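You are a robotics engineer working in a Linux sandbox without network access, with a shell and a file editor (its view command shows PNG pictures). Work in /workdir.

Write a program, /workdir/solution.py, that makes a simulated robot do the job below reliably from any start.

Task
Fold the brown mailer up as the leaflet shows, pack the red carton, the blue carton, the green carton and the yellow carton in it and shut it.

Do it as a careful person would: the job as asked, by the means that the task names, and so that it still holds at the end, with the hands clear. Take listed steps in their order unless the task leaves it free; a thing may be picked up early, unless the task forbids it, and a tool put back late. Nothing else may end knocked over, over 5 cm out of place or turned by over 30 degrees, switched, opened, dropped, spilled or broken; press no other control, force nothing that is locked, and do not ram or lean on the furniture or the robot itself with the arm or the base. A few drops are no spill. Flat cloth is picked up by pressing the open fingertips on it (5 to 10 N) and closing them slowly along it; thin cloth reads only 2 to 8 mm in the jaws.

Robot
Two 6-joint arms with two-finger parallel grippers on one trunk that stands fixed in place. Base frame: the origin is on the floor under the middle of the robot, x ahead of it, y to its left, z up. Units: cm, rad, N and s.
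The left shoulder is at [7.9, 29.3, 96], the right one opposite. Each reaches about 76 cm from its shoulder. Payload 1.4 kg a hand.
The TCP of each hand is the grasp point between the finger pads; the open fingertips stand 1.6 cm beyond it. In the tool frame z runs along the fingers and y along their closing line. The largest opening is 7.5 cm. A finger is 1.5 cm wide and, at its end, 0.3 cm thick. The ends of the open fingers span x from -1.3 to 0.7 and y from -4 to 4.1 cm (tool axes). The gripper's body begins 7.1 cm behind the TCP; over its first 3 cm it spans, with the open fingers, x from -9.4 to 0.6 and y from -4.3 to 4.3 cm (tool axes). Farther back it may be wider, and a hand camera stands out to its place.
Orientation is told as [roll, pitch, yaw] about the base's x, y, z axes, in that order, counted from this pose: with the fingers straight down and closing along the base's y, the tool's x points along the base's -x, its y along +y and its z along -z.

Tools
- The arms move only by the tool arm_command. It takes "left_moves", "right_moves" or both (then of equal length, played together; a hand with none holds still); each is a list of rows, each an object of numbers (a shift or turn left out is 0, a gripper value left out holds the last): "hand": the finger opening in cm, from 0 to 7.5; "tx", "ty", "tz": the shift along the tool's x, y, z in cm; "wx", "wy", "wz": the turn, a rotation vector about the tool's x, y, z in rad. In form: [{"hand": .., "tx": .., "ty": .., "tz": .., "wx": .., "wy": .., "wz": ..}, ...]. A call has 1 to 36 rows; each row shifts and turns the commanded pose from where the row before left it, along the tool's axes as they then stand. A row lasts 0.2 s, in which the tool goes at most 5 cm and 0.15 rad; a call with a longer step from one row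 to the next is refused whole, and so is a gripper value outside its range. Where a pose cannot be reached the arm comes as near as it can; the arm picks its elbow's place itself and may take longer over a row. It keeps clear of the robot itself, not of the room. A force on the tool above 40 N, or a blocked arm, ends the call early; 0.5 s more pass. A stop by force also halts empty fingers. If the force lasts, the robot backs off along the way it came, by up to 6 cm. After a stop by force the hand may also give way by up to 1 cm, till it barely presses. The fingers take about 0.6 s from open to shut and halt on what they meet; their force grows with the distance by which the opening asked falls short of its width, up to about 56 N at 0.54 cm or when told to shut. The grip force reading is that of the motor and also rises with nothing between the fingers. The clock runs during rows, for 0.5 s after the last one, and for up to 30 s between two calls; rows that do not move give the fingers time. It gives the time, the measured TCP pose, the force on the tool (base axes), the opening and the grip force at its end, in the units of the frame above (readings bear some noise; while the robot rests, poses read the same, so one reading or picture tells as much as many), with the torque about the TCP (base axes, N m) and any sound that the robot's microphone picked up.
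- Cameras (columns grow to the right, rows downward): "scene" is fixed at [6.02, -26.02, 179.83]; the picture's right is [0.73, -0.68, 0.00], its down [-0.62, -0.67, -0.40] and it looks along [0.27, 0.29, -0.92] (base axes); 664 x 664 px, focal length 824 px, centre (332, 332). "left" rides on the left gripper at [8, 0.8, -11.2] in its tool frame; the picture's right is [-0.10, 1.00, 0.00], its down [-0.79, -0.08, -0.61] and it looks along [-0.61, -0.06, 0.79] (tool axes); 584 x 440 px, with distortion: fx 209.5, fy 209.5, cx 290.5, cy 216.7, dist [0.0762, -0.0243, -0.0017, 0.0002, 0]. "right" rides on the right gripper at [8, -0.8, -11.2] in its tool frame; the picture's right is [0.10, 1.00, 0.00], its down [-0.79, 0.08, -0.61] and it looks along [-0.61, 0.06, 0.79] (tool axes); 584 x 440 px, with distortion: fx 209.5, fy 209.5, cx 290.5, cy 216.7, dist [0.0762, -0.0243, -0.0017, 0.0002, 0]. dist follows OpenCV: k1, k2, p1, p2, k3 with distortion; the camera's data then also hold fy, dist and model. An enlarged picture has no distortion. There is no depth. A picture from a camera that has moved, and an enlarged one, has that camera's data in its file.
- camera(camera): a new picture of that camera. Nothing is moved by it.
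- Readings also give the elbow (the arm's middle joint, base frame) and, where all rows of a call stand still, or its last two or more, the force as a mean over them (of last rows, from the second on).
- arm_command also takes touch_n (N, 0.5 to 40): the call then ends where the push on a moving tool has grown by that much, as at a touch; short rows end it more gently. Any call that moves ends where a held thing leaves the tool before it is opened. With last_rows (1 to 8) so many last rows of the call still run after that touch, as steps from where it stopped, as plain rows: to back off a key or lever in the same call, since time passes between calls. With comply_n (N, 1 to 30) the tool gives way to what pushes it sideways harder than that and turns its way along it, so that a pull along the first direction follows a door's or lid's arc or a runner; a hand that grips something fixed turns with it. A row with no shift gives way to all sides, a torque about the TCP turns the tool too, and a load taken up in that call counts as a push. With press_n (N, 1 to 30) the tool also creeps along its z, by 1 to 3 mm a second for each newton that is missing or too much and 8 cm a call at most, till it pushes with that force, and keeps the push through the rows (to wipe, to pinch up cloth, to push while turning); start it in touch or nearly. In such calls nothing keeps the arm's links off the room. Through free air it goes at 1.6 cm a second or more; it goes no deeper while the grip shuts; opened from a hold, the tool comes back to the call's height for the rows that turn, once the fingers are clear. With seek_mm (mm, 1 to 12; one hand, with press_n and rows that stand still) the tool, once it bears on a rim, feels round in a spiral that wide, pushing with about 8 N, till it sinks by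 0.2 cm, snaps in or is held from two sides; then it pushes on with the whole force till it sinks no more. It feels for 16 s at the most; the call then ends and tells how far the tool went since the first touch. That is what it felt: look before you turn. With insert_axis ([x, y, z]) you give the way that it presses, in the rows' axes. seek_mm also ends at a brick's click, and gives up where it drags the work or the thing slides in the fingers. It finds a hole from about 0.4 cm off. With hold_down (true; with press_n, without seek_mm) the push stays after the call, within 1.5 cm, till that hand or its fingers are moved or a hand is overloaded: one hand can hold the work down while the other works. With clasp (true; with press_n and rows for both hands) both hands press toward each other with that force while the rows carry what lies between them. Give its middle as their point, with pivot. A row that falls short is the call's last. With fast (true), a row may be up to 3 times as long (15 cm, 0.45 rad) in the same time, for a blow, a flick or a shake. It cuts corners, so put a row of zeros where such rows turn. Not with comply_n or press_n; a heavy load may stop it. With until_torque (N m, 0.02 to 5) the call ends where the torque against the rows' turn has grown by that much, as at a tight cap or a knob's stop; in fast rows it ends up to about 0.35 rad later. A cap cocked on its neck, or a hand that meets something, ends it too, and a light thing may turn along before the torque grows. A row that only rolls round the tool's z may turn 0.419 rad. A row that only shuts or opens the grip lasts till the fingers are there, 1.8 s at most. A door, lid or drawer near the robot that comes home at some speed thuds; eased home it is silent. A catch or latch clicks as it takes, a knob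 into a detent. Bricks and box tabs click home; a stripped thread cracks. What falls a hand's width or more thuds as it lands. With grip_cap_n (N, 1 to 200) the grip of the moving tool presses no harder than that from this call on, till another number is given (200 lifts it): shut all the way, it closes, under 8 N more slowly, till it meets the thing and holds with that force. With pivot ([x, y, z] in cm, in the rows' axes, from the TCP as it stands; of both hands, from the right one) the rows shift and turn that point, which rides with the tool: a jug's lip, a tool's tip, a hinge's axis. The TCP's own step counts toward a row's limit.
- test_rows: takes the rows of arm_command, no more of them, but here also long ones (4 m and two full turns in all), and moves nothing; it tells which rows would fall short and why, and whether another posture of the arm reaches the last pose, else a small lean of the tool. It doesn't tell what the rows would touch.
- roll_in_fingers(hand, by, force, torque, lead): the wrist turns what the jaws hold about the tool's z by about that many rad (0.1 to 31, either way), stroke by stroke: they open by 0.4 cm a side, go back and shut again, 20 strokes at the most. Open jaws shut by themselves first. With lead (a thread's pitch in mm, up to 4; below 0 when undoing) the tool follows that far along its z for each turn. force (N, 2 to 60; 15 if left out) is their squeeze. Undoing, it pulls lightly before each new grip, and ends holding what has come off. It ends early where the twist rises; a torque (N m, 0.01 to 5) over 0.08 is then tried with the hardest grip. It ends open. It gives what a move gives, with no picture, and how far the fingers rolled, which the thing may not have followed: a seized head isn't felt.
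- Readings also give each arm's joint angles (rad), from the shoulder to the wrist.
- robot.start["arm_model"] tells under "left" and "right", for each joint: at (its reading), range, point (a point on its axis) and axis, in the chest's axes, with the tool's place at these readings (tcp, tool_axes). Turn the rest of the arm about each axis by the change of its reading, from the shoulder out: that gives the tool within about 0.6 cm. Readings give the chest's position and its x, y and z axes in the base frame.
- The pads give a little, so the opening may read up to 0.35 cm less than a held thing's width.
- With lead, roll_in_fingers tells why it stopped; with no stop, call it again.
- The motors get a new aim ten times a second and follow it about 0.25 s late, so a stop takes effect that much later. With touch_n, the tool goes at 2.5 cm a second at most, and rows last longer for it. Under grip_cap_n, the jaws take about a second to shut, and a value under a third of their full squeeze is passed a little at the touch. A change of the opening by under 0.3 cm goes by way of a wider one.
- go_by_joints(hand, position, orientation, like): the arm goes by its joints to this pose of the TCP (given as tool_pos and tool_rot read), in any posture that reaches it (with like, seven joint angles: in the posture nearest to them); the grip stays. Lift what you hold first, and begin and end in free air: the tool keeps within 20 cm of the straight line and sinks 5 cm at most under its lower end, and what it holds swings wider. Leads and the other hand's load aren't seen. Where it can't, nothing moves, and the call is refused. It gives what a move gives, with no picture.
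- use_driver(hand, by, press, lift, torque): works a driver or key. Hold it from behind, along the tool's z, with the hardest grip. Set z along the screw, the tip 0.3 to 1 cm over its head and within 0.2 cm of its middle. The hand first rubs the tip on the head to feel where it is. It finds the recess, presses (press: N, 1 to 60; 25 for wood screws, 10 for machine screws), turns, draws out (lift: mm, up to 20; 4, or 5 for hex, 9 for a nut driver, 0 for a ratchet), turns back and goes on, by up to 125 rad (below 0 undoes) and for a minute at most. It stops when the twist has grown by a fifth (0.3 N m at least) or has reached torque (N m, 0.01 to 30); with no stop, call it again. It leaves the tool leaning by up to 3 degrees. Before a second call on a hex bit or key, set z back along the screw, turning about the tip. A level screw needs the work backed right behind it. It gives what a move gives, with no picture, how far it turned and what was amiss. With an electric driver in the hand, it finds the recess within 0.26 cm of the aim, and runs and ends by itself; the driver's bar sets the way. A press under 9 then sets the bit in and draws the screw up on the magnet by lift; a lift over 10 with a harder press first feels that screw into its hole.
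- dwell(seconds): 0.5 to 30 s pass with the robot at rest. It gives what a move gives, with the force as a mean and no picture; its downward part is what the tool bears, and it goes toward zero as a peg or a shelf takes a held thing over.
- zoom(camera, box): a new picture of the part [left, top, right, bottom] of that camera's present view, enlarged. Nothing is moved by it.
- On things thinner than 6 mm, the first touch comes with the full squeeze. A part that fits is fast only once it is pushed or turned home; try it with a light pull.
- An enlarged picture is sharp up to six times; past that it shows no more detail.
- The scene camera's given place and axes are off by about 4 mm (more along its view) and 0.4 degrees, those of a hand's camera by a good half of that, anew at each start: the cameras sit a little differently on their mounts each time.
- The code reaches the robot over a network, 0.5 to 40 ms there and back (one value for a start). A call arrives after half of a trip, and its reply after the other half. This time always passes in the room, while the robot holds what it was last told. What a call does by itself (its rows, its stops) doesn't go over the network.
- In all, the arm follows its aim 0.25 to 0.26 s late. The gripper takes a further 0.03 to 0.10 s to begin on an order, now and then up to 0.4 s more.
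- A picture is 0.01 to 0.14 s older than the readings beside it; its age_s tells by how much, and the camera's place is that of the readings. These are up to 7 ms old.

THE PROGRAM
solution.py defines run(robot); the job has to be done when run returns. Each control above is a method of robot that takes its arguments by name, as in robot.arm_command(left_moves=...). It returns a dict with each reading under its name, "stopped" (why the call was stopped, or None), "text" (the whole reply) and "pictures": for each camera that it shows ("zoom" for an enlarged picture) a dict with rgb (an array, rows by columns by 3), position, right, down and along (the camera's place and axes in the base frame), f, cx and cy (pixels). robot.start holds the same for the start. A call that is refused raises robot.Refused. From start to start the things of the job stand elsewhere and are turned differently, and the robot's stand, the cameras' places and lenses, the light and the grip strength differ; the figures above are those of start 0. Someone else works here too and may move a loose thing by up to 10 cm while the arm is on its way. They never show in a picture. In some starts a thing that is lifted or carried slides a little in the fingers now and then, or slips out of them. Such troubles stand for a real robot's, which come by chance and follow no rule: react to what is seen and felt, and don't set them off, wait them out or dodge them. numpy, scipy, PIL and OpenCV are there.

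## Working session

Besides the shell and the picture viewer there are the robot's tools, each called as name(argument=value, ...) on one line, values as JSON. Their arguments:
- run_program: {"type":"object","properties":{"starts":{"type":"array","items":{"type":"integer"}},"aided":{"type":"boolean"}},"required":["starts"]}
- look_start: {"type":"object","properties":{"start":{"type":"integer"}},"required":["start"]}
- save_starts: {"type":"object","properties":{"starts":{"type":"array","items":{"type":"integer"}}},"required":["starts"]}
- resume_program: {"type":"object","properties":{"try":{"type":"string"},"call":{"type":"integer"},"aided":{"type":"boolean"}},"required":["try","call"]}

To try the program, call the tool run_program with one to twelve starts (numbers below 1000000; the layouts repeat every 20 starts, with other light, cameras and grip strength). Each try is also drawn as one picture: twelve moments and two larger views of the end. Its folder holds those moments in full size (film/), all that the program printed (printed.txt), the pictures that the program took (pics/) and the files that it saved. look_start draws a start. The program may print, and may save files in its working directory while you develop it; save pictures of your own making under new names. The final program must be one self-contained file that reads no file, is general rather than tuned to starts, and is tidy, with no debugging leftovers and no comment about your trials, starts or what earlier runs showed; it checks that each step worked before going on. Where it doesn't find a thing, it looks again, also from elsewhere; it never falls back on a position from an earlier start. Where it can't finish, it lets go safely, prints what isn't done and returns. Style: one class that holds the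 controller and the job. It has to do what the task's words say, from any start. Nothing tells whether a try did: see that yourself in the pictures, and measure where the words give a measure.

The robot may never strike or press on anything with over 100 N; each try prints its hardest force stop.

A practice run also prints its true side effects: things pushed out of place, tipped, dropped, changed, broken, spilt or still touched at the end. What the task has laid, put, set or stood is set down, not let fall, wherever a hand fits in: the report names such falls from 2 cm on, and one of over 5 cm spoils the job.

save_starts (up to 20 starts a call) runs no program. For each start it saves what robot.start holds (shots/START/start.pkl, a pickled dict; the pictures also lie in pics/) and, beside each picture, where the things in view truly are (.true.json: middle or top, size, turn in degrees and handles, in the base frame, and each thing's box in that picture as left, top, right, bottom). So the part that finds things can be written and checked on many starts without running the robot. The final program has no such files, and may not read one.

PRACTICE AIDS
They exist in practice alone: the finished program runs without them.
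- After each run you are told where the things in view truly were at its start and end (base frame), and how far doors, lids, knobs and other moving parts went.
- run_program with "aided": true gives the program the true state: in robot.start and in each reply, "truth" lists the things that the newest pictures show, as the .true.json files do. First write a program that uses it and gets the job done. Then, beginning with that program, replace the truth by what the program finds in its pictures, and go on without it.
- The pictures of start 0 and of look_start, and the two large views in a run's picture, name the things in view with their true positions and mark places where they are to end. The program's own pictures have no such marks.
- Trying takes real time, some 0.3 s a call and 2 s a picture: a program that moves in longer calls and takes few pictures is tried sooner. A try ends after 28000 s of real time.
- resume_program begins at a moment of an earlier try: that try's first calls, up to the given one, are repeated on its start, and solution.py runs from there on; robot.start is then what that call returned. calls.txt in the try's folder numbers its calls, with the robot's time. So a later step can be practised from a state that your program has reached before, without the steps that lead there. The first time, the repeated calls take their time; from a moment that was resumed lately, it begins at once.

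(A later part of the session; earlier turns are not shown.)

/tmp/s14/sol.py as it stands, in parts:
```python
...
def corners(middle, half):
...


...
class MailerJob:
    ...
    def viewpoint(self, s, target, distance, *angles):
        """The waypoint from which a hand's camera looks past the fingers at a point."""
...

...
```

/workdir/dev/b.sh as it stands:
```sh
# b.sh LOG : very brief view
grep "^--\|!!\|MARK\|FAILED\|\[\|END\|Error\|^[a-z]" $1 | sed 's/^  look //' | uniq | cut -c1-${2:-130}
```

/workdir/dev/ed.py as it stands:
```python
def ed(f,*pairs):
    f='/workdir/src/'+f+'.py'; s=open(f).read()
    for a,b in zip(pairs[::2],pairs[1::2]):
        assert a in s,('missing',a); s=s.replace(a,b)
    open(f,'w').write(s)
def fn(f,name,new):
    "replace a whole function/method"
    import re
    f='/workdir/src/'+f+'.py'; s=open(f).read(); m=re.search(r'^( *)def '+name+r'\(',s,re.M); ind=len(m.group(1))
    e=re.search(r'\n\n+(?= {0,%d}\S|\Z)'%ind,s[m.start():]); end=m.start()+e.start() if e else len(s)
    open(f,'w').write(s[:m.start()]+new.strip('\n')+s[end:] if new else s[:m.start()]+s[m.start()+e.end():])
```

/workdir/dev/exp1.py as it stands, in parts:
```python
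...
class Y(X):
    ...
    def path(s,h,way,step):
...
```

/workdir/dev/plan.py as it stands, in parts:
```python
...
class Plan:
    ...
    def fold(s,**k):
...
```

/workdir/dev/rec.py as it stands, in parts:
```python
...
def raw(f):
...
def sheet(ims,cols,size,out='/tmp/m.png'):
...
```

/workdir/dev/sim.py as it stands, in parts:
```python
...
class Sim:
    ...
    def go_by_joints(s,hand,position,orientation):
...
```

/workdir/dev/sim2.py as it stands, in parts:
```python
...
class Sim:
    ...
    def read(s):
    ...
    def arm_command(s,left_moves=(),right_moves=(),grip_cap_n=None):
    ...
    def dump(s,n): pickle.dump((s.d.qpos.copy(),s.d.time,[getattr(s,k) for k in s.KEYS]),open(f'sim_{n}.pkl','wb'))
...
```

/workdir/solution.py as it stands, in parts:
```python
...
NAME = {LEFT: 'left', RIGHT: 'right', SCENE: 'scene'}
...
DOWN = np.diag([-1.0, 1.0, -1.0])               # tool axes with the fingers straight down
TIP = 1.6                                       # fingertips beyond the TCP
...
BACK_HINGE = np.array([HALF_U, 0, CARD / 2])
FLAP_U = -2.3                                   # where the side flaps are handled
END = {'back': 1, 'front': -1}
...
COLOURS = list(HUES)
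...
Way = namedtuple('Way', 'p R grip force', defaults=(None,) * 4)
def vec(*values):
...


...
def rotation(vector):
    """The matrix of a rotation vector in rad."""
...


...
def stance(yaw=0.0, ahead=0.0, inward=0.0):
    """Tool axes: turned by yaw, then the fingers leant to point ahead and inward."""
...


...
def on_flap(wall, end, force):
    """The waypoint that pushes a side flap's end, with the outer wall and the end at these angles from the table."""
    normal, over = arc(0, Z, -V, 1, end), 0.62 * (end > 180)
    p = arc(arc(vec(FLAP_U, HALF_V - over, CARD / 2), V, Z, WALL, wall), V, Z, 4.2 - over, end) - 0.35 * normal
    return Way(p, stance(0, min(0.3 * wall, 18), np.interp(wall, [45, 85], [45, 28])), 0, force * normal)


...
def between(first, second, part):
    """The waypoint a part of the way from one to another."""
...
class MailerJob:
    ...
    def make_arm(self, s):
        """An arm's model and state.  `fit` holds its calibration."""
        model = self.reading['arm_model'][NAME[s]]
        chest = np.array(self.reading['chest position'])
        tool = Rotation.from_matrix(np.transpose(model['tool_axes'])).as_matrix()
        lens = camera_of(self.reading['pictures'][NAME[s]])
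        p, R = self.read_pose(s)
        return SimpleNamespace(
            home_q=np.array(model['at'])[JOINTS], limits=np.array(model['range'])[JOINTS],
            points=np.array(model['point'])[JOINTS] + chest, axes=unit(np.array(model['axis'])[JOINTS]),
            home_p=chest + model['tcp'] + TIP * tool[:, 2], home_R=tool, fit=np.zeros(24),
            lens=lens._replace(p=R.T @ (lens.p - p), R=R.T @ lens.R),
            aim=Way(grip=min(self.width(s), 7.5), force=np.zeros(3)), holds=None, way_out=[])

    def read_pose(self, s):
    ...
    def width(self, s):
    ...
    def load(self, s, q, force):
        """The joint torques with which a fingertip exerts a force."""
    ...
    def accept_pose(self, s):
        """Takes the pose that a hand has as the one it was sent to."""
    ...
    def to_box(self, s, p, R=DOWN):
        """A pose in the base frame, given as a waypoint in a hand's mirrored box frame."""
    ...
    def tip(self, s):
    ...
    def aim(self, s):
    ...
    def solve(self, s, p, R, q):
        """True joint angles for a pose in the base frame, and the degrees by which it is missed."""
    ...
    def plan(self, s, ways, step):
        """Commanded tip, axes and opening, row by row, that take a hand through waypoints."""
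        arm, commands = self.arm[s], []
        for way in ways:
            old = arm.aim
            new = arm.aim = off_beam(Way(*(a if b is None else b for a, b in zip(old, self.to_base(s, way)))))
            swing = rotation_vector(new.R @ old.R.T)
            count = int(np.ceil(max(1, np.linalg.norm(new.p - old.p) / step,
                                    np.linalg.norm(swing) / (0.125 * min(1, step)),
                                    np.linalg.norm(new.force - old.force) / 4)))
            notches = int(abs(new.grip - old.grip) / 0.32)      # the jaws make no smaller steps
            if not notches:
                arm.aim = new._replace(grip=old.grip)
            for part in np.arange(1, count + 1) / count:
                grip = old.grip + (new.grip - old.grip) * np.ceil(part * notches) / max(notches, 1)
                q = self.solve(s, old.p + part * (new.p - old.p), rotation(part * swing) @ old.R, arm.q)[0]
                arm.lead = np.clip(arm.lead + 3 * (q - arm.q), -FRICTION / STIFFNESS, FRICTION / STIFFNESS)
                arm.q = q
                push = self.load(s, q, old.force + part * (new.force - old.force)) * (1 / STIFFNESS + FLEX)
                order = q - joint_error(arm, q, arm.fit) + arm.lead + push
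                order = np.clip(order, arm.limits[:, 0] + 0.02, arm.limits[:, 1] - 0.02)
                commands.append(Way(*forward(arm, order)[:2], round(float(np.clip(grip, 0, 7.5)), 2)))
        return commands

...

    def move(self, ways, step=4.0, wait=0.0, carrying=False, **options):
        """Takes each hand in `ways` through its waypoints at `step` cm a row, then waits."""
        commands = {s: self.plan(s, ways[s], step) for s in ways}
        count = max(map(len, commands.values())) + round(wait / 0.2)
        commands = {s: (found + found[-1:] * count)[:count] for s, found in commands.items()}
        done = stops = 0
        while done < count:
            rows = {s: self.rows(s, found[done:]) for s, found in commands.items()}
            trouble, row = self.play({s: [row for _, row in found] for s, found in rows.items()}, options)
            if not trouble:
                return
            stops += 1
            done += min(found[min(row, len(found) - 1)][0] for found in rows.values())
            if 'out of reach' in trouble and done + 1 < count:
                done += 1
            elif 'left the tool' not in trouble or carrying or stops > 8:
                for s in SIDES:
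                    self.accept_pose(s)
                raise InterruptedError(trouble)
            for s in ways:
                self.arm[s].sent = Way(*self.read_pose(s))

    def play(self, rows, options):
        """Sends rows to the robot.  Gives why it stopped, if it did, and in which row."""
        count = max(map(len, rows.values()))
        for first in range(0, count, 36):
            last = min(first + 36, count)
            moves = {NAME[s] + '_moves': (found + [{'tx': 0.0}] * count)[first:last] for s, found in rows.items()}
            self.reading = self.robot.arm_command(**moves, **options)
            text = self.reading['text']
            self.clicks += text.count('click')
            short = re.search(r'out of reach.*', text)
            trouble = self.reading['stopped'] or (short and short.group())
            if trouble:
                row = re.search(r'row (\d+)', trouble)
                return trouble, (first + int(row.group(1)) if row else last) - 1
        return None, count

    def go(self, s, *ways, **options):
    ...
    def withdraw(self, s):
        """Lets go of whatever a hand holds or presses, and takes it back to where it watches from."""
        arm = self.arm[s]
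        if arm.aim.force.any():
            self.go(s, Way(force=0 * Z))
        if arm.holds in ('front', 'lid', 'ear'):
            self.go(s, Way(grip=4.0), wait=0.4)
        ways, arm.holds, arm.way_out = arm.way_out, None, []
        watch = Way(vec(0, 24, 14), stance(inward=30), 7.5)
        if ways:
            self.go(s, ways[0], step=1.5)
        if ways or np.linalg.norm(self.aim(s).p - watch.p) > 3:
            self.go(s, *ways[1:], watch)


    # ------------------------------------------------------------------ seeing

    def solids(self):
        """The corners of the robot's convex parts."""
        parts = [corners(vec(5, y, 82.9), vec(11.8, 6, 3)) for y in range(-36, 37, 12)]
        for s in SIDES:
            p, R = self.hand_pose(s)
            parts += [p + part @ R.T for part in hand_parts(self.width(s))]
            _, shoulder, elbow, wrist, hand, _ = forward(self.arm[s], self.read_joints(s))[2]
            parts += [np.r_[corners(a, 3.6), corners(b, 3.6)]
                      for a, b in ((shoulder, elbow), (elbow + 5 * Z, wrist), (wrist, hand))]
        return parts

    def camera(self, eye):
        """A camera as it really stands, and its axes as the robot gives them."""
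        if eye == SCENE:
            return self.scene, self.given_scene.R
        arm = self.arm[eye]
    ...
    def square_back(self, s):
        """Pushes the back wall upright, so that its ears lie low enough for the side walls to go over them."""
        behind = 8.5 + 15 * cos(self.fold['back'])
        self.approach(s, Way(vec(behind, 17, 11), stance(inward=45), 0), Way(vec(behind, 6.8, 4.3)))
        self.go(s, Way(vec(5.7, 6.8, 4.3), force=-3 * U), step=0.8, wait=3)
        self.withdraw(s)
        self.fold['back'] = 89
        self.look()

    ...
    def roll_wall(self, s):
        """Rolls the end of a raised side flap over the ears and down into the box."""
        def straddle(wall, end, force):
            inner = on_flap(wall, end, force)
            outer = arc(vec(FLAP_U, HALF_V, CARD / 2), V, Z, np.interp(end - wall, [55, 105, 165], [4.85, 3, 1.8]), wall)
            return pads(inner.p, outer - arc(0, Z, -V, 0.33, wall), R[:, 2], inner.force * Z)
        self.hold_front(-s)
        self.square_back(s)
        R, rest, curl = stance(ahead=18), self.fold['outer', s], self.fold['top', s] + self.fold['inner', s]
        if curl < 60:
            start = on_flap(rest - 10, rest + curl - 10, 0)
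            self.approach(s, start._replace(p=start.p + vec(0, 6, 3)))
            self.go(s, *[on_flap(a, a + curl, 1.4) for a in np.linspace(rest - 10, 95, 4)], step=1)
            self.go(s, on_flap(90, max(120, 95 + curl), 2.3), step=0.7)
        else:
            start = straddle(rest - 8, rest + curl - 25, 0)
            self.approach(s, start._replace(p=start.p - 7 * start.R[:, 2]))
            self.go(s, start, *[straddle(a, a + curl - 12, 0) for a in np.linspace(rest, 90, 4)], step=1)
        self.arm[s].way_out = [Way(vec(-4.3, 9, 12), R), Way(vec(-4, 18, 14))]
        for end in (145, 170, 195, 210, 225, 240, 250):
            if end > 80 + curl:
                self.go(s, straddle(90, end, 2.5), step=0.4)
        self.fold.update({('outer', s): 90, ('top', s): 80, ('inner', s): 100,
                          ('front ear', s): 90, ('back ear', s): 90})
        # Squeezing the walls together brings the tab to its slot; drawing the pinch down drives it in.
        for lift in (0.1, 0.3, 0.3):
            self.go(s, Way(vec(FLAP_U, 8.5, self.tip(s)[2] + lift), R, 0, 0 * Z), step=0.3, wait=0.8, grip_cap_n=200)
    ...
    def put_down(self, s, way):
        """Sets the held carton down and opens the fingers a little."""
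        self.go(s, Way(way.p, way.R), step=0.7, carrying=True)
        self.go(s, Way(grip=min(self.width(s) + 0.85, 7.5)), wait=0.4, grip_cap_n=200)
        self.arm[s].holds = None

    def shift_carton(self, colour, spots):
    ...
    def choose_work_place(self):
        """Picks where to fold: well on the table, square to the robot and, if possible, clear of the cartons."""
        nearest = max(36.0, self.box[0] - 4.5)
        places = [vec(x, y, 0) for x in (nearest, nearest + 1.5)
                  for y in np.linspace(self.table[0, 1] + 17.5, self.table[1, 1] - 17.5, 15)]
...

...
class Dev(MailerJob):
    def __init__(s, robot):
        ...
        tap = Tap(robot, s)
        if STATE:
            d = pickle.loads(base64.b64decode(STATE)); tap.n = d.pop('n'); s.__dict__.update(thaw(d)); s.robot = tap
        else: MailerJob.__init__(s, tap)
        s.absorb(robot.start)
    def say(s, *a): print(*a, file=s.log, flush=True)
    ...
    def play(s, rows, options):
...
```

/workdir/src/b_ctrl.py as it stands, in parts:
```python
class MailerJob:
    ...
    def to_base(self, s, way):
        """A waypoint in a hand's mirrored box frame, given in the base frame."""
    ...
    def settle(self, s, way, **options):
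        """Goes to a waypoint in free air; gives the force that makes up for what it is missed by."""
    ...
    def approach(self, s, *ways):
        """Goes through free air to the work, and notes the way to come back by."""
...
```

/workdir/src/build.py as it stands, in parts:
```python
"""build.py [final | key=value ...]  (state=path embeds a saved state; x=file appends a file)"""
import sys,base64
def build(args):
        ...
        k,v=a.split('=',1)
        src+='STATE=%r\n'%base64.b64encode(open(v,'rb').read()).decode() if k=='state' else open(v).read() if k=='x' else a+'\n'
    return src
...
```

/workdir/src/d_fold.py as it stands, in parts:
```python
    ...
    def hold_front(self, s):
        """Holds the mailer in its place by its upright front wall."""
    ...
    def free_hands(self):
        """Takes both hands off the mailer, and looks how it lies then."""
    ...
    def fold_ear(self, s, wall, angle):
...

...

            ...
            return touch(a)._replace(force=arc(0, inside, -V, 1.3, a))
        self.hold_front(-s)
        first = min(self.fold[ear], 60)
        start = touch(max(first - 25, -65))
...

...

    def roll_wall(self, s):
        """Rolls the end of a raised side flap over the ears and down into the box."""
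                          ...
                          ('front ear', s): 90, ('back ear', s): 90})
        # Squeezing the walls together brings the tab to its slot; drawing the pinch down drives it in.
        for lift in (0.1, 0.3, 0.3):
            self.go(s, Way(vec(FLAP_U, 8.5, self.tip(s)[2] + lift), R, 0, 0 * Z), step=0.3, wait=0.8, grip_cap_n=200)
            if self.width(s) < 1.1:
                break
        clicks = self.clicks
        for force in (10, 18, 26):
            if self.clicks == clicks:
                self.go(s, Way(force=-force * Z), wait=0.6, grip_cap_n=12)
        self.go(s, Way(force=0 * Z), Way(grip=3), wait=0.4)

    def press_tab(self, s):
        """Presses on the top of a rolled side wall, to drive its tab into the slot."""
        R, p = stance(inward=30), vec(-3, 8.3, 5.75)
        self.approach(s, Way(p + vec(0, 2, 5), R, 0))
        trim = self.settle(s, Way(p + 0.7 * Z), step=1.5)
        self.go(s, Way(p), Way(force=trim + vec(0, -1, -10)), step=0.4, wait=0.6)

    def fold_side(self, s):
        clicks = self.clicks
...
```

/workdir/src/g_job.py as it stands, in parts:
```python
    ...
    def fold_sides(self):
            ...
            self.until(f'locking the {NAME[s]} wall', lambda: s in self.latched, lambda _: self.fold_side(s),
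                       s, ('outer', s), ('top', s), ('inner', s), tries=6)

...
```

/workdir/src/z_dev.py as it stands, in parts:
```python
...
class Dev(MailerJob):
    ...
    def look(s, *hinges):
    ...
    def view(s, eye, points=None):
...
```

```bash
cd /workdir; python3 - <<'E'
import sys; sys.path.insert(0,'dev')
from ed import *
ed('a_head',"min(0.3 * wall, 18)","min(0.6 * wall, 30)","FLAP_U = -2.3","FLAP_U = -2.4")
ed('d_fold',"stance(ahead=18), self.fold","stance(ahead=24), self.fold","""        self.square_back(s)
""","""        if not self.latched:
            self.square_back(s)
""","force=-3 * U), step=0.8, wait=3)","force=-2.2 * U), step=0.8, wait=3)","Way(vec(-4.3, 9, 12), R)","Way(vec(-4.6, 9, 12), R)")
ed('e_pack',"max(36.0,","max(37.0,","""        self.arm[s].holds = None
""","""        self.arm[s].holds, self.arm[s].trail = None, []
""")
ed('b_ctrl',"holds=None, way_out=[])","holds=None, way_out=[], trail=[])",
"""                q = self.solve(s, old.p + part * (new.p - old.p), rotation(part * swing) @ old.R, arm.q)[0]
""","""                arm.trail.append(between(old, new._replace(grip=grip), part))
                q = self.solve(s, *arm.trail[-1][:2], arm.q)[0]
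""","""            self.go(s, *ways[1:], watch)
""","""            self.go(s, *ways[1:], watch)
        arm.trail = []

    def escape(self, s):
        \"\"\"After trouble: takes a hand back the way it came, with a carton if it has one, or else straight up.\"\"\"
        arm = self.arm[s]
        lost = arm.holds in COLOURS and self.width(s) < 1.5
        for attempt in range(4):
            if attempt or lost:
                p, R, _, _ = self.aim(s)
                clear = p - 2 * R[:, 2] + max(3, 9 - p[2]) * Z
                arm.way_out = [Way(clear), Way(vec(clear[0], max(clear[1], 20), clear[2]))]
            elif arm.trail and arm.holds in (None, *COLOURS):
                arm.way_out = [self.to_box(s, p, R)._replace(grip=grip) for p, R, grip, _ in arm.trail[::-1]]
            try:
                return self.withdraw(s)
            except InterruptedError as trouble:
                print(f'freeing the {NAME[s]} hand: {trouble}')
        raise RuntimeError(f'the {NAME[s]} hand is stuck')
""")
fn('b_ctrl','move','''
    def move(self, ways, step=4.0, wait=0.0, carrying=False, **options):
        """Takes each hand in `ways` through its waypoints at `step` cm a row, then waits."""
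        trodden = {s: len(self.arm[s].trail) for s in ways}
        commands = {s: self.plan(s, ways[s], step) for s in ways}
        count = max(map(len, commands.values())) + round(wait / 0.2)
        commands = {s: (found + found[-1:] * count)[:count] for s, found in commands.items()}
        done = 0
        for _ in range(9):
            rows = {s: self.rows(s, found[done:]) for s, found in commands.items()}
            trouble, row = self.play({s: [row for _, row in found] for s, found in rows.items()}, options)
            if not trouble:
                if all(np.linalg.norm(self.tip(s) - self.aim(s).p) < 3.3 for s in ways):
                    return
                trouble, done = 'something is in the way of the hand', count
                break
            done += min(found[min(row, len(found) - 1)][0] for found in rows.values())
            if 'out of reach' in trouble and done + 1 < count:
                done += 1
            elif 'left the tool' not in trouble or carrying:
                break
            for s in ways:
                self.arm[s].sent = Way(*self.read_pose(s))
        for s in ways:
            del self.arm[s].trail[trodden[s] + done:]
        if done < count:
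            for s in SIDES:
                self.accept_pose(s)
        raise InterruptedError(trouble)
''')
import pickle
for k in (3,4):
    f='runs/05%d_start14/state_%d.pkl'%((2,7)[k-3],k); d=pickle.load(open(f,'rb')); d['work'][0]=37
    for s in (1,-1): d['arm'][s][1]['trail']=[]
    pickle.dump(d,open(f,'wb'))
E
python3 src/build.py state=runs/052_start14/state_3.pkl FIRST=3 LAST=8; sed -i "s/('inner', s), tries=6)/('inner', s), tries=2)/" solution.py
```

```text
(no output)
```

resume_program(try="052_start14", call=160, aided=true)

```text
start 14: the program ran to its end; ended at 458 s after 147 calls; force stops 0; side effects: mailer front is still touched; picture: runs/058_start14/film.png
truly, at the start (base frame, cm): brown mailer middle [33.5, 0.3, 74.1], turned -83.0 degrees; red carton middle [50.5, 20.3, 75.0], turned -134.0 degrees; brown mailer inside top [33.9, 0.3, 74.3], turned -83.0 degrees; blue carton middle [49.8, -21.6, 75.0], turned 89.0 degrees; green carton middle [58.0, 20.4, 75.0], turned 83.0 degrees; yellow carton middle [55.6, -16.1, 75.0], turned -110.0 degrees; brown mailer right inner wall middle [35.6, -17.3, 74.1], turned to -0.0 degrees (shut 90.0, open 0.0); brown mailer left inner wall middle [31.3, 17.8, 74.1], turned to -0.0 degrees (shut 90.0, open 0.0); brown mailer right wall top middle [35.3, -14.3, 74.1], turned to -0.0 degrees (shut 90.0, open 0.0); brown mailer right front ear middle [27.1, -11.3, 74.1], turned to -0.0 degrees (shut 90.0, open 0.0); brown mailer left wall top middle [31.7, 14.8, 74.1], turned to -0.0 degrees (shut 90.0, open 0.0); brown mailer right outer wall middle [34.9, -11.3, 74.1], turned to -0.0 degrees (shut 90.0, open 0.0)
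truly, at the end (base frame, cm): brown mailer middle [36.9, -0.1, 74.2], turned -91.0 degrees; red carton middle [50.5, 20.3, 75.0], turned -134.0 degrees; brown mailer inside top [37.3, -0.1, 74.3], turned -91.0 degrees; blue carton middle [50.1, -22.1, 75.0], turned 88.0 degrees; green carton middle [58.0, 20.4, 75.0], turned 83.0 degrees; yellow carton middle [55.6, -16.1, 75.0], turned -110.0 degrees; brown mailer front wall middle [31.6, 0.0, 76.9], turned to 87.6 degrees (shut 90.0, open 0.0); brown mailer right front ear middle [33.7, -8.6, 76.9], turned to 89.4 degrees (shut 90.0, open 0.0); brown mailer right inner wall middle [36.7, -8.2, 77.1], turned to 99.1 degrees (shut 90.0, open 0.0); brown mailer right wall top middle [36.7, -8.6, 79.7], turned to 80.1 degrees (shut 90.0, open 0.0); brown mailer right outer wall middle [36.7, -8.9, 76.9], turned to 89.5 degrees (shut 90.0, open 0.0); brown mailer right back ear middle [40.0, -8.7, 77.0], turned to 89.5 degrees (shut 90.0, open 0.0); brown mailer back wall middle [42.4, -0.2, 76.9], turned to 82.2 degrees (shut 90.0, open 0.0); brown mailer left front ear middle [34.0, 8.5, 76.9], turned to 89.4 degrees (shut 90.0, open 0.0); brown mailer left inner wall middle [37.0, 8.0, 77.2], turned to 106.7 degrees (shut 90.0, open 0.0); brown mailer left wall top middle [37.0, 8.4, 79.8], turned to 70.2 degrees (shut 90.0, open 0.0)
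truly, parts that move: brown mailer right inner wall turns from 90 (shut) to 0 (open) degrees: -0 at the start, -0 to 112.4 on the way, 99.1 at the end; brown mailer left inner wall turns from 90 (shut) to 0 (open) degrees: -0 at the start, -0 to 110 on the way, 106.7 at the end; brown mailer right wall top turns from 90 (shut) to 0 (open) degrees: -0 at the start, -0.9 to 99.1 on the way, 80.1 at the end; brown mailer right front ear turns from 90 (shut) to 0 (open) degrees: -0 at the start, -16.8 to 146.4 on the way, 89.4 at the end; brown mailer left wall top turns from 90 (shut) to 0 (open) degrees: -0 at the start, -0 to 99.2 on the way, 70.2 at the end; brown mailer right outer wall turns from 90 (shut) to 0 (open) degrees: -0 at the start, -0 to 90.5 on the way, 89.5 at the end; brown mailer right back ear turns from 90 (shut) to 0 (open) degrees: -18.9 at the start, -18.9 to 141.4 on the way, 89.5 at the end; brown mailer right lid wing turns from 90 (shut) to 0 (open) degrees: 0.1 at the start, 0.1 to 0.2 on the way, 0.2 at the end
```

```bash
cd /workdir; sh dev/b.sh runs/058_start14/log.txt 150 | tail -n +9 | head -60
```

```text
== MARK 4 call 219 t 319.2 box 36.9,0.5,1.0/0 F=86 B=73 Lid=6 Lfe=83 Lbe=78 Rfe=82 Rbe=79
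-- raising the right wall
box 36.5,0.7,1.0/0 [Ro=47]
-- locking the right wall
  !!  heard: click
box 36.6,0.6,1.0/0 [Ro=90] [Rt=80] [Ri=99]
-- raising the left wall
box 36.7,-0.1,0.0/0 [Lo=47]
-- locking the left wall
box 36.8,0.0,0.0/0 [Lo=90] [Lt=70] [Li=108]
box 36.9,-0.1,-1.0/0 [Lo=90] [Lt=70] [Li=107]
FAILED RuntimeError: locking the left wall did not work
END box 36.9,-0.1,-1.0/0 F=88 B=82 Lid=6 Lfe=89 Lbe=89 Lo=90 Lt=70 Li=107 Rfe=89 Rbe=90 Ro=90 Rt=80 Ri=99
```

```bash
cd /workdir; sed -n '/locking the right/,$p' runs/058_start14/log.txt | grep "roll_wall\|press_tab\|B=" | sed 's/ box [^ ]*//; s/roll_wall//; s/^[0-9]* //' | grep -v "@-2.4,7.[0346]" | cut -c1-110
```

```text
346 square_back r @5.7,6.8,4.3 e-0.1,-0.1,-0.1 F6,0,-1 w0.00  F=91 B=93 Rfe=87 Rbe=88 Ro=44
348 withdraw r @12.8,6.8,4.3 e0.3,0.1,0.1 F-5,-0,1 w0.00  F=88 B=89 Rfe=83 Rbe=85
356  r @-2.4,8.0,9.8 e0.0,-0.2,0.3 F-3,3,1 w0.00  Rfe=90 Rbe=90 Ro=90 Rt=10 Ri=7
363  r @-2.4,6.9,4.1 e-0.1,0.1,-0.1 F-2,2,3 w4.94  Rt=97
368  r @-2.4,7.9,2.2 e0.0,-0.2,0.0 F1,-2,1 w2.54  Ri=59
370  r @-2.4,8.5,2.3 e-0.0,-0.0,0.0 F-2,3,1 w0.85  Rt=68 Ri=112
372  r @-2.4,8.5,2.3 e0.0,-0.0,0.0 F1,-0,10 w0.90 
374  r @-2.4,8.5,2.3 e-0.0,-0.0,-0.1 F1,0,16 w0.91  Rt=80 Ri=100
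376  r @-2.4,8.5,2.3 e-0.0,0.1,-0.1 F-2,2,-0 w3.02 
414 withdraw l @-2.4,22.0,10.0 e0.1,0.2,-0.1 F0,-0,-2 w0.00  B=87
422  l @-2.4,8.1,9.8 e-0.1,-0.3,0.3 F-2,3,1 w0.00  Lfe=90 Lo=90 Lt=10 Li=8
428  l @-2.4,6.9,4.1 e-0.3,0.0,0.0 F-2,2,3 w4.86  Lt=94 Li=10
432  l @-2.4,7.9,2.2 e-0.1,-0.0,0.2 F-2,2,4 w2.50  Li=56
435  l @-2.4,8.5,2.5 e-0.1,0.1,0.2 F3,-2,4 w0.86  Lt=70 Li=110
437  l @-2.4,8.5,2.5 e-0.1,0.1,0.1 F-2,1,14 w0.86 
438  l @-2.4,8.5,2.5 e-0.1,0.1,0.1 F-1,1,23 w0.86 
440  l @-2.4,8.5,2.5 e-0.3,0.3,-0.2 F1,1,23 w0.86 
443  l @-2.4,8.5,2.5 e0.0,0.1,0.1 F-3,2,1 w2.95 
451 press_tab l @-3.0,8.3,6.5 e0.9,-0.0,0.5 F-1,10,13 w2.29  Li=108
452 press_tab l @-3.0,8.3,6.5 e1.3,-0.4,0.6 F1,5,12 w1.19 
452 press_tab l @-3.0,8.3,6.5 e1.3,-0.3,0.5 F2,6,14 w0.40 
454 press_tab l @-3.0,8.3,5.8 e2.7,0.1,0.1 F1,6,22 w0.00 
458 withdraw l @0.0,24.0,14.0 e0.1,-0.0,-0.2 F-4,-2,-1 w7.48  B=82
END F=88 B=82 Lid=6 Lfe=89 Lbe=89 Lo=90 Lt=70 Li=107 Rfe=89 Rbe=90 Ro=90 Rt=80 Ri=99
```

```bash
cd /workdir; python3 - <<'E'
import sys; sys.path.insert(0,'dev')
from ed import *
ed('d_fold',"""        clicks = self.clicks
        for force in (10, 18, 26):
            if self.clicks == clicks:
                self.go(s, Way(force=-force * Z), wait=0.6, grip_cap_n=12)
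        self.go(s, Way(force=0 * Z), Way(grip=3), wait=0.4)
""","""        self.go(s, Way(grip=1.25), wait=0.4)
        self.go(s, Way(grip=0), wait=0.6, grip_cap_n=14)
        for force in (12, 20, 28):
            if self.clicks == clicks:
                self.go(s, Way(force=-force * Z), wait=0.6)
        self.go(s, Way(force=0 * Z))
        self.go(s, Way(grip=3), wait=0.4, grip_cap_n=200)
""","""        for lift in (0.1, 0.3, 0.3):""","""        clicks = self.clicks
        for lift in (0.1, 0.3, 0.3):""","step=0.3, wait=0.8, grip_cap_n=200)","step=0.3, wait=0.8)")
fn('d_fold','press_tab','''
    def press_tab(self, s):
        """Presses on the top of a rolled side wall, to drive its tab into the slot."""
        R, p = stance(-90, 5, -4), vec(-2.2, 8.25, 5.95)
        self.approach(s, Way(vec(-4, 18, 13), stance(-70), 0), Way(p + 4 * Z, R))
        trim = self.settle(s, Way(p + 0.7 * Z), step=1.5)
        self.go(s, Way(p), Way(force=trim - 18 * Z), step=0.4, wait=1)
''')
s=open('src/build.py').read()
s=s.replace("base64.b64encode(open(v,'rb').read())","base64.b64encode(pickle.dumps(pickle.load(open(v,'rb'))['state']) if '/rec/' in v else open(v,'rb').read())").replace("import sys,base64","import sys,base64,pickle")
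open('src/build.py','w').write(s)
E
ls runs/058_start14/rec | tail -4;  grep -B3 -m1 "press_tab" runs/058_start14/log.txt | cut -c1-60
```

```text
0296.pkl
0297.pkl
0306.pkl
0307.pkl
295 447 withdraw l @0.0,24.0,14.0 e0.3,0.2,-0.2 F-2,-1,0 w7.
  look box 36.8,0.0,0.0/0 [Lo=90] [Lt=70] [Li=108]
298 449 approach l @-3.0,10.3,10.8 e-0.2,-0.1,-0.0 F0,0,1 w4
299 451 press_tab l @-3.0,8.3,6.5 e0.9,-0.0,0.5 F-1,10,13 w2
```

```bash
cd /workdir; python3 src/build.py state=runs/058_start14/rec/0297.pkl FIRST=4 LAST=8; sed -i "s/('inner', s), tries=6)/('inner', s), tries=2)/; s/^    try:$/    j.go(1, Way(grip=7.5), grip_cap_n=200)\n    try:/" solution.py; tail -9 solution.py | head -3
```

```text
        for k, (name, step) in list(enumerate(j.steps()))[FIRST:LAST]:
            step(); j.mark(k + 1)
        if EXTRA: EXTRA(j)
```

resume_program(try="058_start14", call=297, aided=true)

```text
start 14: the program ran to its end; ended at 478 s after 22 calls; force stops 1, the hardest at 47 N; side effects: none; picture: runs/059_start14/film.png
truly, at the start (base frame, cm): brown mailer middle [33.5, 0.3, 74.1], turned -83.0 degrees; red carton middle [50.5, 20.3, 75.0], turned -134.0 degrees; brown mailer inside top [33.9, 0.3, 74.3], turned -83.0 degrees; blue carton middle [49.8, -21.6, 75.0], turned 89.0 degrees; green carton middle [58.0, 20.4, 75.0], turned 83.0 degrees; yellow carton middle [55.6, -16.1, 75.0], turned -110.0 degrees; brown mailer right inner wall middle [35.6, -17.3, 74.1], turned to -0.0 degrees (shut 90.0, open 0.0); brown mailer left inner wall middle [31.3, 17.8, 74.1], turned to -0.0 degrees (shut 90.0, open 0.0); brown mailer right wall top middle [35.3, -14.3, 74.1], turned to -0.0 degrees (shut 90.0, open 0.0); brown mailer right front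 ear middle [27.1, -11.3, 74.1], turned to -0.0 degrees (shut 90.0, open 0.0); brown mailer left wall top middle [31.7, 14.8, 74.1], turned to -0.0 degrees (shut 90.0, open 0.0); brown mailer right outer wall middle [34.9, -11.3, 74.1], turned to -0.0 degrees (shut 90.0, open 0.0)
truly, at the end (base frame, cm): brown mailer middle [37.2, 0.3, 74.1], turned -90.0 degrees; red carton middle [50.5, 20.3, 75.0], turned -134.0 degrees; brown mailer inside top [37.6, 0.3, 74.3], turned -90.0 degrees; blue carton middle [50.1, -22.1, 75.0], turned 88.0 degrees; green carton middle [58.0, 20.4, 75.0], turned 83.0 degrees; yellow carton middle [55.6, -16.1, 75.0], turned -110.0 degrees; brown mailer left lid wing middle [42.5, 10.0, 84.7], turned to 0.3 degrees (shut 90.0, open 0.0); brown mailer right lid wing middle [42.3, -9.4, 84.7], turned to 0.1 degrees (shut 90.0, open 0.0); brown mailer left wall top middle [37.3, 8.8, 79.8], turned to 70.5 degrees (shut 90.0, open 0.0); brown mailer right wall top middle [37.1, -8.2, 79.7], turned to 80.0 degrees (shut 90.0, open 0.0); brown mailer left outer wall middle [37.3, 9.2, 76.9], turned to 89.6 degrees (shut 90.0, open 0.0); brown mailer left front ear middle [34.2, 8.8, 76.9], turned to 89.4 degrees (shut 90.0, open 0.0); brown mailer left inner wall middle [37.3, 8.4, 77.2], turned to 106.1 degrees (shut 90.0, open 0.0); brown mailer left back ear middle [40.3, 8.8, 76.9], turned to 89.4 degrees (shut 90.0, open 0.0); brown mailer right outer wall middle [37.1, -8.5, 76.9], turned to 89.5 degrees (shut 90.0, open 0.0); brown mailer right inner wall middle [37.1, -7.8, 77.1], turned to 99.1 degrees (shut 90.0, open 0.0)
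truly, parts that move: brown mailer right inner wall turns from 90 (shut) to 0 (open) degrees: -0 at the start, -0 to 112.4 on the way, 99.1 at the end; brown mailer left inner wall turns from 90 (shut) to 0 (open) degrees: -0 at the start, -0 to 110 on the way, 106.1 at the end; brown mailer right wall top turns from 90 (shut) to 0 (open) degrees: -0 at the start, -0.9 to 99.1 on the way, 80 at the end; brown mailer right front ear turns from 90 (shut) to 0 (open) degrees: -0 at the start, -16.8 to 146.4 on the way, 89.4 at the end; brown mailer left wall top turns from 90 (shut) to 0 (open) degrees: -0 at the start, -0 to 99.2 on the way, 70.5 at the end; brown mailer right outer wall turns from 90 (shut) to 0 (open) degrees: -0 at the start, -0 to 90.5 on the way, 89.5 at the end; brown mailer right back ear turns from 90 (shut) to 0 (open) degrees: -18.9 at the start, -18.9 to 141.4 on the way, 89.4 at the end; brown mailer right lid wing turns from 90 (shut) to 0 (open) degrees: 0.1 at the start, 0.1 to 0.2 on the way, 0.1 at the end
```

```bash
cd /workdir; grep press_tab runs/059_start14/log.txt | cut -c1-120; sh dev/b.sh runs/059_start14/log.txt 150 | head -60
```

```text
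300 452 press_tab l @-2.4,8.4,10.1 e0.0,0.0,0.0 F-1,5,14 w0.01  box 36.8,-0.1,-1.0/0
310 467 press_tab l @-2.2,8.2,6.7 e-0.7,0.5,-0.5 F-1,-1,6 w0.00  box 36.8,0.0,-1.0/0
311 468 press_tab l @-2.2,8.2,6.7 e-0.7,0.5,-0.5 F-1,1,5 w0.00  box 36.9,-0.1,-1.0/0
312 469 press_tab l @-2.2,8.2,6.7 e-0.5,0.4,-0.6 F-4,3,5 w0.00  box 37.1,-0.1,-1.0/0
313 472 press_tab l @-2.2,8.2,6.0 e-0.7,0.6,-0.2 F-2,-1,32 w0.00  box 37.1,-0.2,-1.0/0 Li=105
-- raising the right wall
-- locking the right wall
-- raising the left wall
-- locking the left wall
  !! stopped in row 3 (left hand): the force on the tool passed its limit at 47 N (the readings are from after the 
locking the left wall: stopped in row 3 (left hand): the force on the tool passed its limit at 47 N (the readings are from after the stop) (hand on th
box 36.8,0.0,-1.0/0 [Lo=90] [Lt=70] [Li=107]
box 37.2,0.3,0.0/0 [Lo=90] [Lt=70] [Li=106]
FAILED RuntimeError: locking the left wall did not work
END box 37.2,0.3,0.0/0 F=88 B=87 Lid=6 Lfe=89 Lbe=89 Lo=90 Lt=70 Li=106 Rfe=89 Rbe=89 Ro=90 Rt=80 Ri=99
```

```bash
cd /workdir; sed -i 's/\[:110\]/.replace("(the readings are from after the stop)", "")[:150]/' src/z_dev.py; head -18 runs/059_start14/log.txt | tail -14| cut -c1-130; cat > /tmp/x.py <<'E'
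def EXTRA(j):
    j.look(); j.free_hands()
    t=j.to_base(1,Way(vec(0,8,1.5))).p
    j.approach(-1,j.viewpoint(-1,t,24,-90,10,55)); 
    j.view(-1,corners(t,vec(2.5,1,2))); j.view(-1,corners(t+2*Z,vec(6,1,4)))
    j.view(1,corners(t+4*Z,vec(6.5,1,2)))
    j.withdraw(-1)
    j.approach(1,j.viewpoint(1,t+4*Z,22,-90,12,10)); j.view(1,corners(t+4*Z,vec(6.5,2,1)))
E
python3 src/build.py state=runs/058_start14/rec/0297.pkl FIRST=4 LAST=4 x=/tmp/x.py
```

```text
-- locking the left wall
299 451 approach l @-2.2,8.2,10.0 e-0.3,0.3,0.4 F-2,6,7 w0.01  box 36.8,0.0,0.0/0 Li=108
  !! stopped in row 3 (left hand): the force on the tool passed its limit at 47 N (the readings are from after the 
300 452 press_tab l @-2.4,8.4,10.1 e0.0,0.0,0.0 F-1,5,14 w0.01  box 36.8,-0.1,-1.0/0
locking the left wall: stopped in row 3 (left hand): the force on the tool passed its limit at 47 N (the readings are from after t
301 453 withdraw l @-2.2,8.2,10.0 e-0.2,0.2,0.3 F2,9,23 w0.01  box 36.8,-0.1,-1.0/0
302 457 withdraw l @0.0,24.0,14.0 e-0.3,0.4,-0.5 F0,1,2 w7.47  box 36.8,0.0,-1.0/0
303 458 withdraw r @-5.1,1.9,3.8 e0.0,0.2,-0.2 F1,0,1 w3.94  box 36.8,0.0,-1.0/0
304 459 withdraw r @-5.3,2.5,7.6 e0.2,0.1,-0.2 F-1,-0,-3 w3.94  box 36.8,0.0,-1.0/0
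305 462 withdraw r @0.0,24.0,14.0 e0.2,0.2,0.0 F-4,-1,-0 w7.49  box 36.8,0.0,-1.0/0
  look box 36.8,0.0,-1.0/0 [Lo=90] [Lt=70] [Li=107]
309 466 approach l @-2.2,8.2,10.0 e-0.6,-0.0,-0.7 F-3,2,1 w0.00  box 36.8,0.0,-1.0/0
310 467 press_tab l @-2.2,8.2,6.7 e-0.7,0.5,-0.5 F-1,-1,6 w0.00  box 36.8,0.0,-1.0/0
311 468 press_tab l @-2.2,8.2,6.7 e-0.7,0.5,-0.5 F-1,1,5 w0.00  box 36.9,-0.1,-1.0/0
```

resume_program(try="058_start14", call=297, aided=true)

```text
start 14: the program ran to its end; ended at 466 s after 17 calls; force stops 0; side effects: none; picture: runs/060_start14/film.png
truly, at the start (base frame, cm): brown mailer middle [33.5, 0.3, 74.1], turned -83.0 degrees; red carton middle [50.5, 20.3, 75.0], turned -134.0 degrees; brown mailer inside top [33.9, 0.3, 74.3], turned -83.0 degrees; blue carton middle [49.8, -21.6, 75.0], turned 89.0 degrees; green carton middle [58.0, 20.4, 75.0], turned 83.0 degrees; yellow carton middle [55.6, -16.1, 75.0], turned -110.0 degrees; brown mailer right inner wall middle [35.6, -17.3, 74.1], turned to -0.0 degrees (shut 90.0, open 0.0); brown mailer left inner wall middle [31.3, 17.8, 74.1], turned to -0.0 degrees (shut 90.0, open 0.0); brown mailer right wall top middle [35.3, -14.3, 74.1], turned to -0.0 degrees (shut 90.0, open 0.0); brown mailer right front ear middle [27.1, -11.3, 74.1], turned to -0.0 degrees (shut 90.0, open 0.0); brown mailer left wall top middle [31.7, 14.8, 74.1], turned to -0.0 degrees (shut 90.0, open 0.0); brown mailer right outer wall middle [34.9, -11.3, 74.1], turned to -0.0 degrees (shut 90.0, open 0.0)
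truly, at the end (base frame, cm): brown mailer middle [37.0, 0.8, 74.1], turned -89.0 degrees; red carton middle [50.5, 20.3, 75.0], turned -134.0 degrees; brown mailer inside top [37.4, 0.8, 74.3], turned -89.0 degrees; blue carton middle [50.1, -22.1, 75.0], turned 88.0 degrees; green carton middle [58.0, 20.4, 75.0], turned 83.0 degrees; yellow carton middle [55.6, -16.1, 75.0], turned -110.0 degrees; brown mailer left lid wing middle [42.0, 10.7, 84.7], turned to 0.3 degrees (shut 90.0, open 0.0); brown mailer left wall top middle [36.8, 9.4, 79.8], turned to 69.8 degrees (shut 90.0, open 0.0); brown mailer tuck flap middle [41.9, 1.0, 92.0], turned to 0.7 degrees (shut 90.0, open 0.0); brown mailer lid middle [42.3, 1.0, 84.6], turned to 5.7 degrees (shut 90.0, open 0.0); brown mailer left front ear middle [33.8, 9.3, 76.8], turned to 89.5 degrees (shut 90.0, open 0.0); brown mailer left inner wall middle [36.8, 8.9, 77.2], turned to 108.1 degrees (shut 90.0, open 0.0); brown mailer left outer wall middle [36.8, 9.7, 76.9], turned to 89.8 degrees (shut 90.0, open 0.0); brown mailer left back ear middle [39.9, 9.4, 76.9], turned to 89.5 degrees (shut 90.0, open 0.0); brown mailer front wall middle [31.8, 0.7, 76.9], turned to 87.7 degrees (shut 90.0, open 0.0); brown mailer back wall middle [42.3, 1.0, 76.9], turned to 86.8 degrees (shut 90.0, open 0.0)
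truly, parts that move: brown mailer right inner wall turns from 90 (shut) to 0 (open) degrees: -0 at the start, -0 to 99.1 on the way, 99.1 at the end; brown mailer left inner wall turns from 90 (shut) to 0 (open) degrees: -0 at the start, -0 to 108.4 on the way, 108.1 at the end; brown mailer right wall top turns from 90 (shut) to 0 (open) degrees: -0 at the start, -0 to 80 on the way, 80 at the end; brown mailer right front ear turns from 90 (shut) to 0 (open) degrees: -0 at the start, -0 to 89.4 on the way, 89.4 at the end; brown mailer left wall top turns from 90 (shut) to 0 (open) degrees: -0 at the start, -0 to 69.8 on the way, 69.8 at the end; brown mailer right outer wall turns from 90 (shut) to 0 (open) degrees: -0 at the start, -0 to 89.5 on the way, 89.5 at the end; brown mailer front wall turns from 90 (shut) to 0 (open) degrees: 87.6 at the start, 87.6 to 87.7 on the way, 87.7 at the end; brown mailer right back ear turns from 90 (shut) to 0 (open) degrees: 89.4 at the start, 89.4 to 89.4 on the way, 89.4 at the end
```

```bash
cd /workdir; tail -4 runs/060_start14/log.txt | cut -c1-150; cat > dev/last.py <<'E'
from rec import *
F=sorted(glob.glob('/workdir/runs/%s*/rec/*.pkl'%sys.argv[1])); F=[f for f in F if int(f[-8:-4]) in map(int,sys.argv[4:])] if sys.argv[4:] else F[-int(sys.argv[2]):]
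sheet([cv2.imdecode(raw(f)['pic']['rgb'],1)[...,::-1] for f in F],2 if len(F)==4 else min(len(F),3),int(sys.argv[3]))
E
python3 dev/last.py 060 4 480
```

```text
311 459 withdraw r @-2.1,-0.5,8.9 e-0.2,-0.0,-0.1 F1,0,1 w7.44  box 37.0,0.8,1.0/0
312 463 withdraw r @0.0,24.0,14.0 e0.1,0.0,0.0 F-5,-1,-0 w7.44  box 37.0,0.8,1.0/0
313 466 approach l @-2.6,7.1,14.0 e-0.5,-0.0,-0.2 F2,-1,0 w7.48  box 37.0,0.8,1.0/0
END box 37.0,0.8,1.0/0 F=88 B=87 Lid=6 Lfe=90 Lbe=90 Lo=90 Lt=70 Li=108 Rfe=89 Rbe=89 Ro=90 Rt=80 Ri=99
```

View /tmp/m.png

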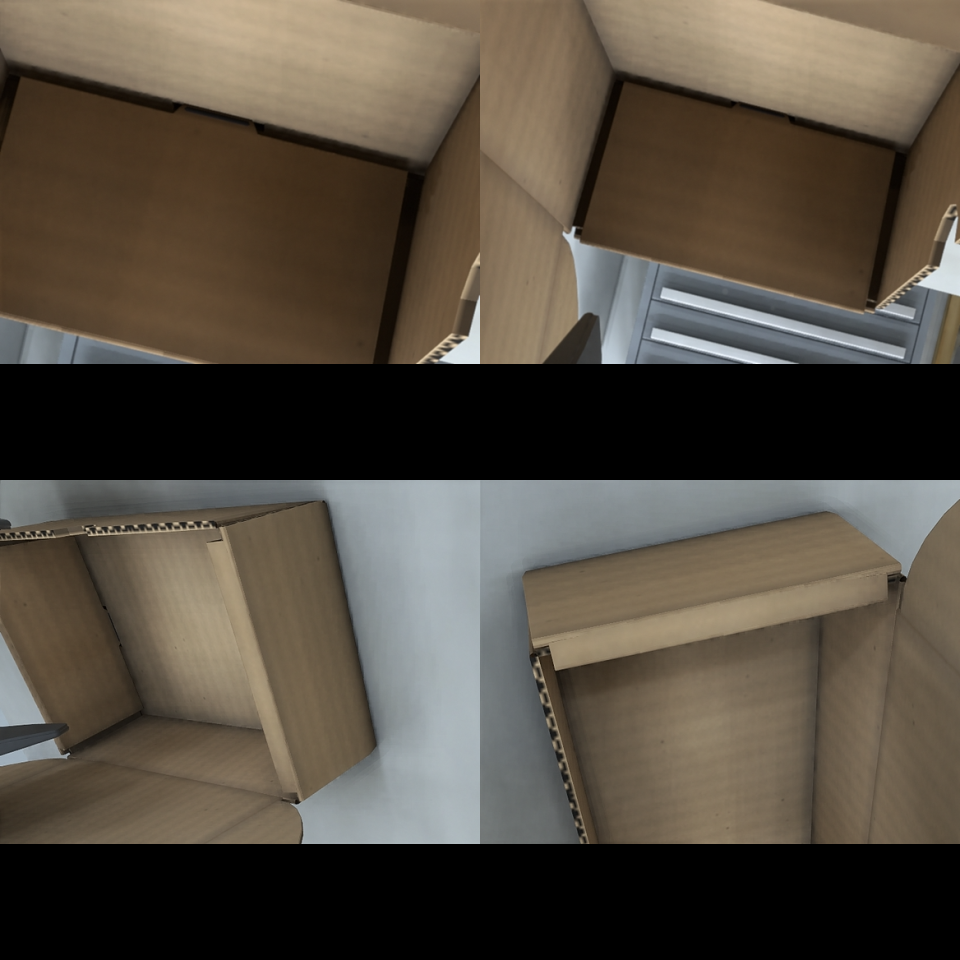

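```bash
cd /workdir; python3 - <<'E'
import sys; sys.path.insert(0,'dev')
from ed import *
s=open('src/d_fold.py').read(); a=s.index("        # Squeezing the walls together"); b=s.index("    def press_tab")
ed('d_fold',s[a:b],"\n","""        self.arm[s].way_out = [Way(vec(-4.6, 9, 12), R), Way(vec(-4, 18, 14))]
""","","""        self.hold_front(-s)
        if not self.latched:""","""        if not self.latched:""")
fn('d_fold','press_tab','''
    def seat_tab(self, s):
        """Squeezes a rolled wall, which brings its tab to the slot, and draws the pinch down until the tab clicks."""
        R, clicks = stance(ahead=24), self.clicks
        for lift in (0.1, 0.3, 0.3):
            self.go(s, Way(vec(FLAP_U, 8.5, self.tip(s)[2] + lift), R, 0, 0 * Z), step=0.3, wait=0.8)
            if self.width(s) < 1.1:
                break
        for squeeze in (13, 7, 19):
            if self.clicks == clicks and self.width(s) < 1.1:
                self.go(s, Way(force=0 * Z), Way(grip=1.4), wait=0.4)
                self.go(s, Way(vec(FLAP_U, 8.5, 2)), Way(grip=0), step=0.3, wait=0.8, grip_cap_n=squeeze)
            for part in (1, 1.5, 1.8):
                if self.clicks == clicks and self.tip(s)[2] > 1.1:
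                    self.go(s, Way(force=-min(part * squeeze, 30) * Z), wait=0.6)
        self.go(s, Way(force=0 * Z))
        self.go(s, Way(grip=3), wait=0.4, grip_cap_n=200)
        if self.clicks > clicks:
            self.latched.add(s)
''')
fn('d_fold','fold_side','''
    def lock_side(self, s):
        """Rolls a side wall, unless that is done, and locks it."""
        self.hold_front(-s)
        ways = [Way(vec(-4, 18, 14), stance(ahead=24), 4), Way(vec(-4.6, 8.2, 10), stance(ahead=24))]
        if self.fold['top', s] + self.fold['inner', s] < 155:
            self.roll_wall(s)
        else:
            self.approach(s, *ways)
            self.go(s, Way(vec(FLAP_U, 8, 2.2)), step=1.2)
        self.seat_tab(s)
        self.arm[s].way_out = ways[::-1]
''')
ed('b_ctrl',"trail=[])","trail=[], adrift=False)","""        arm.trail = []

""","""        arm.trail = []
        if arm.adrift:
            self.anchor(s)

    def anchor(self, s):
        \"\"\"Commands a free hand's pose absolutely.  Rows are relative, and a stop leaves their origin in doubt.\"\"\"
        p, R, _, _ = self.arm[s].sent
        self.reading = self.robot.go_by_joints(
            hand=NAME[s], position=(p - TIP * R[:, 2]).tolist(), like=self.reading[NAME[s] + '_joint angles'],
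            orientation=Rotation.from_matrix(R @ DOWN).as_euler('xyz').tolist())
        self.arm[s].adrift = False

""","""            if trouble:
                row =""","""            if trouble:
                for arm in self.arm.values():
                    arm.adrift = True
                row =""")
ed('z_dev',"s.robot = tap\n","s.robot = tap\n            for a in s.arm.values(): vars(a).setdefault('adrift', False)\n")
ed('../dev/sim2',"    KEYS=","""    def go_by_joints(s,hand,position,orientation,like):
        s.cmd[hand]=(np.array(position),Rot.from_euler('xyz',orientation).as_matrix()@R0); return s.arm_command(**{hand+'_moves':[{}]})
    KEYS=""")
E
python3 src/build.py state=runs/059_start14/rec/$(ls runs/059_start14/rec | tail -1) FIRST=4 LAST=8; ls runs/059_start14/rec | tail -1; sed -i "s/('inner', s), tries=6)/('inner', s), tries=2)/; s/^    try:$/    for h in SIDES: j.go(h, Way()); j.anchor(h); j.go(h, Way())\n    try:/" solution.py
```

```text
0319.pkl
```

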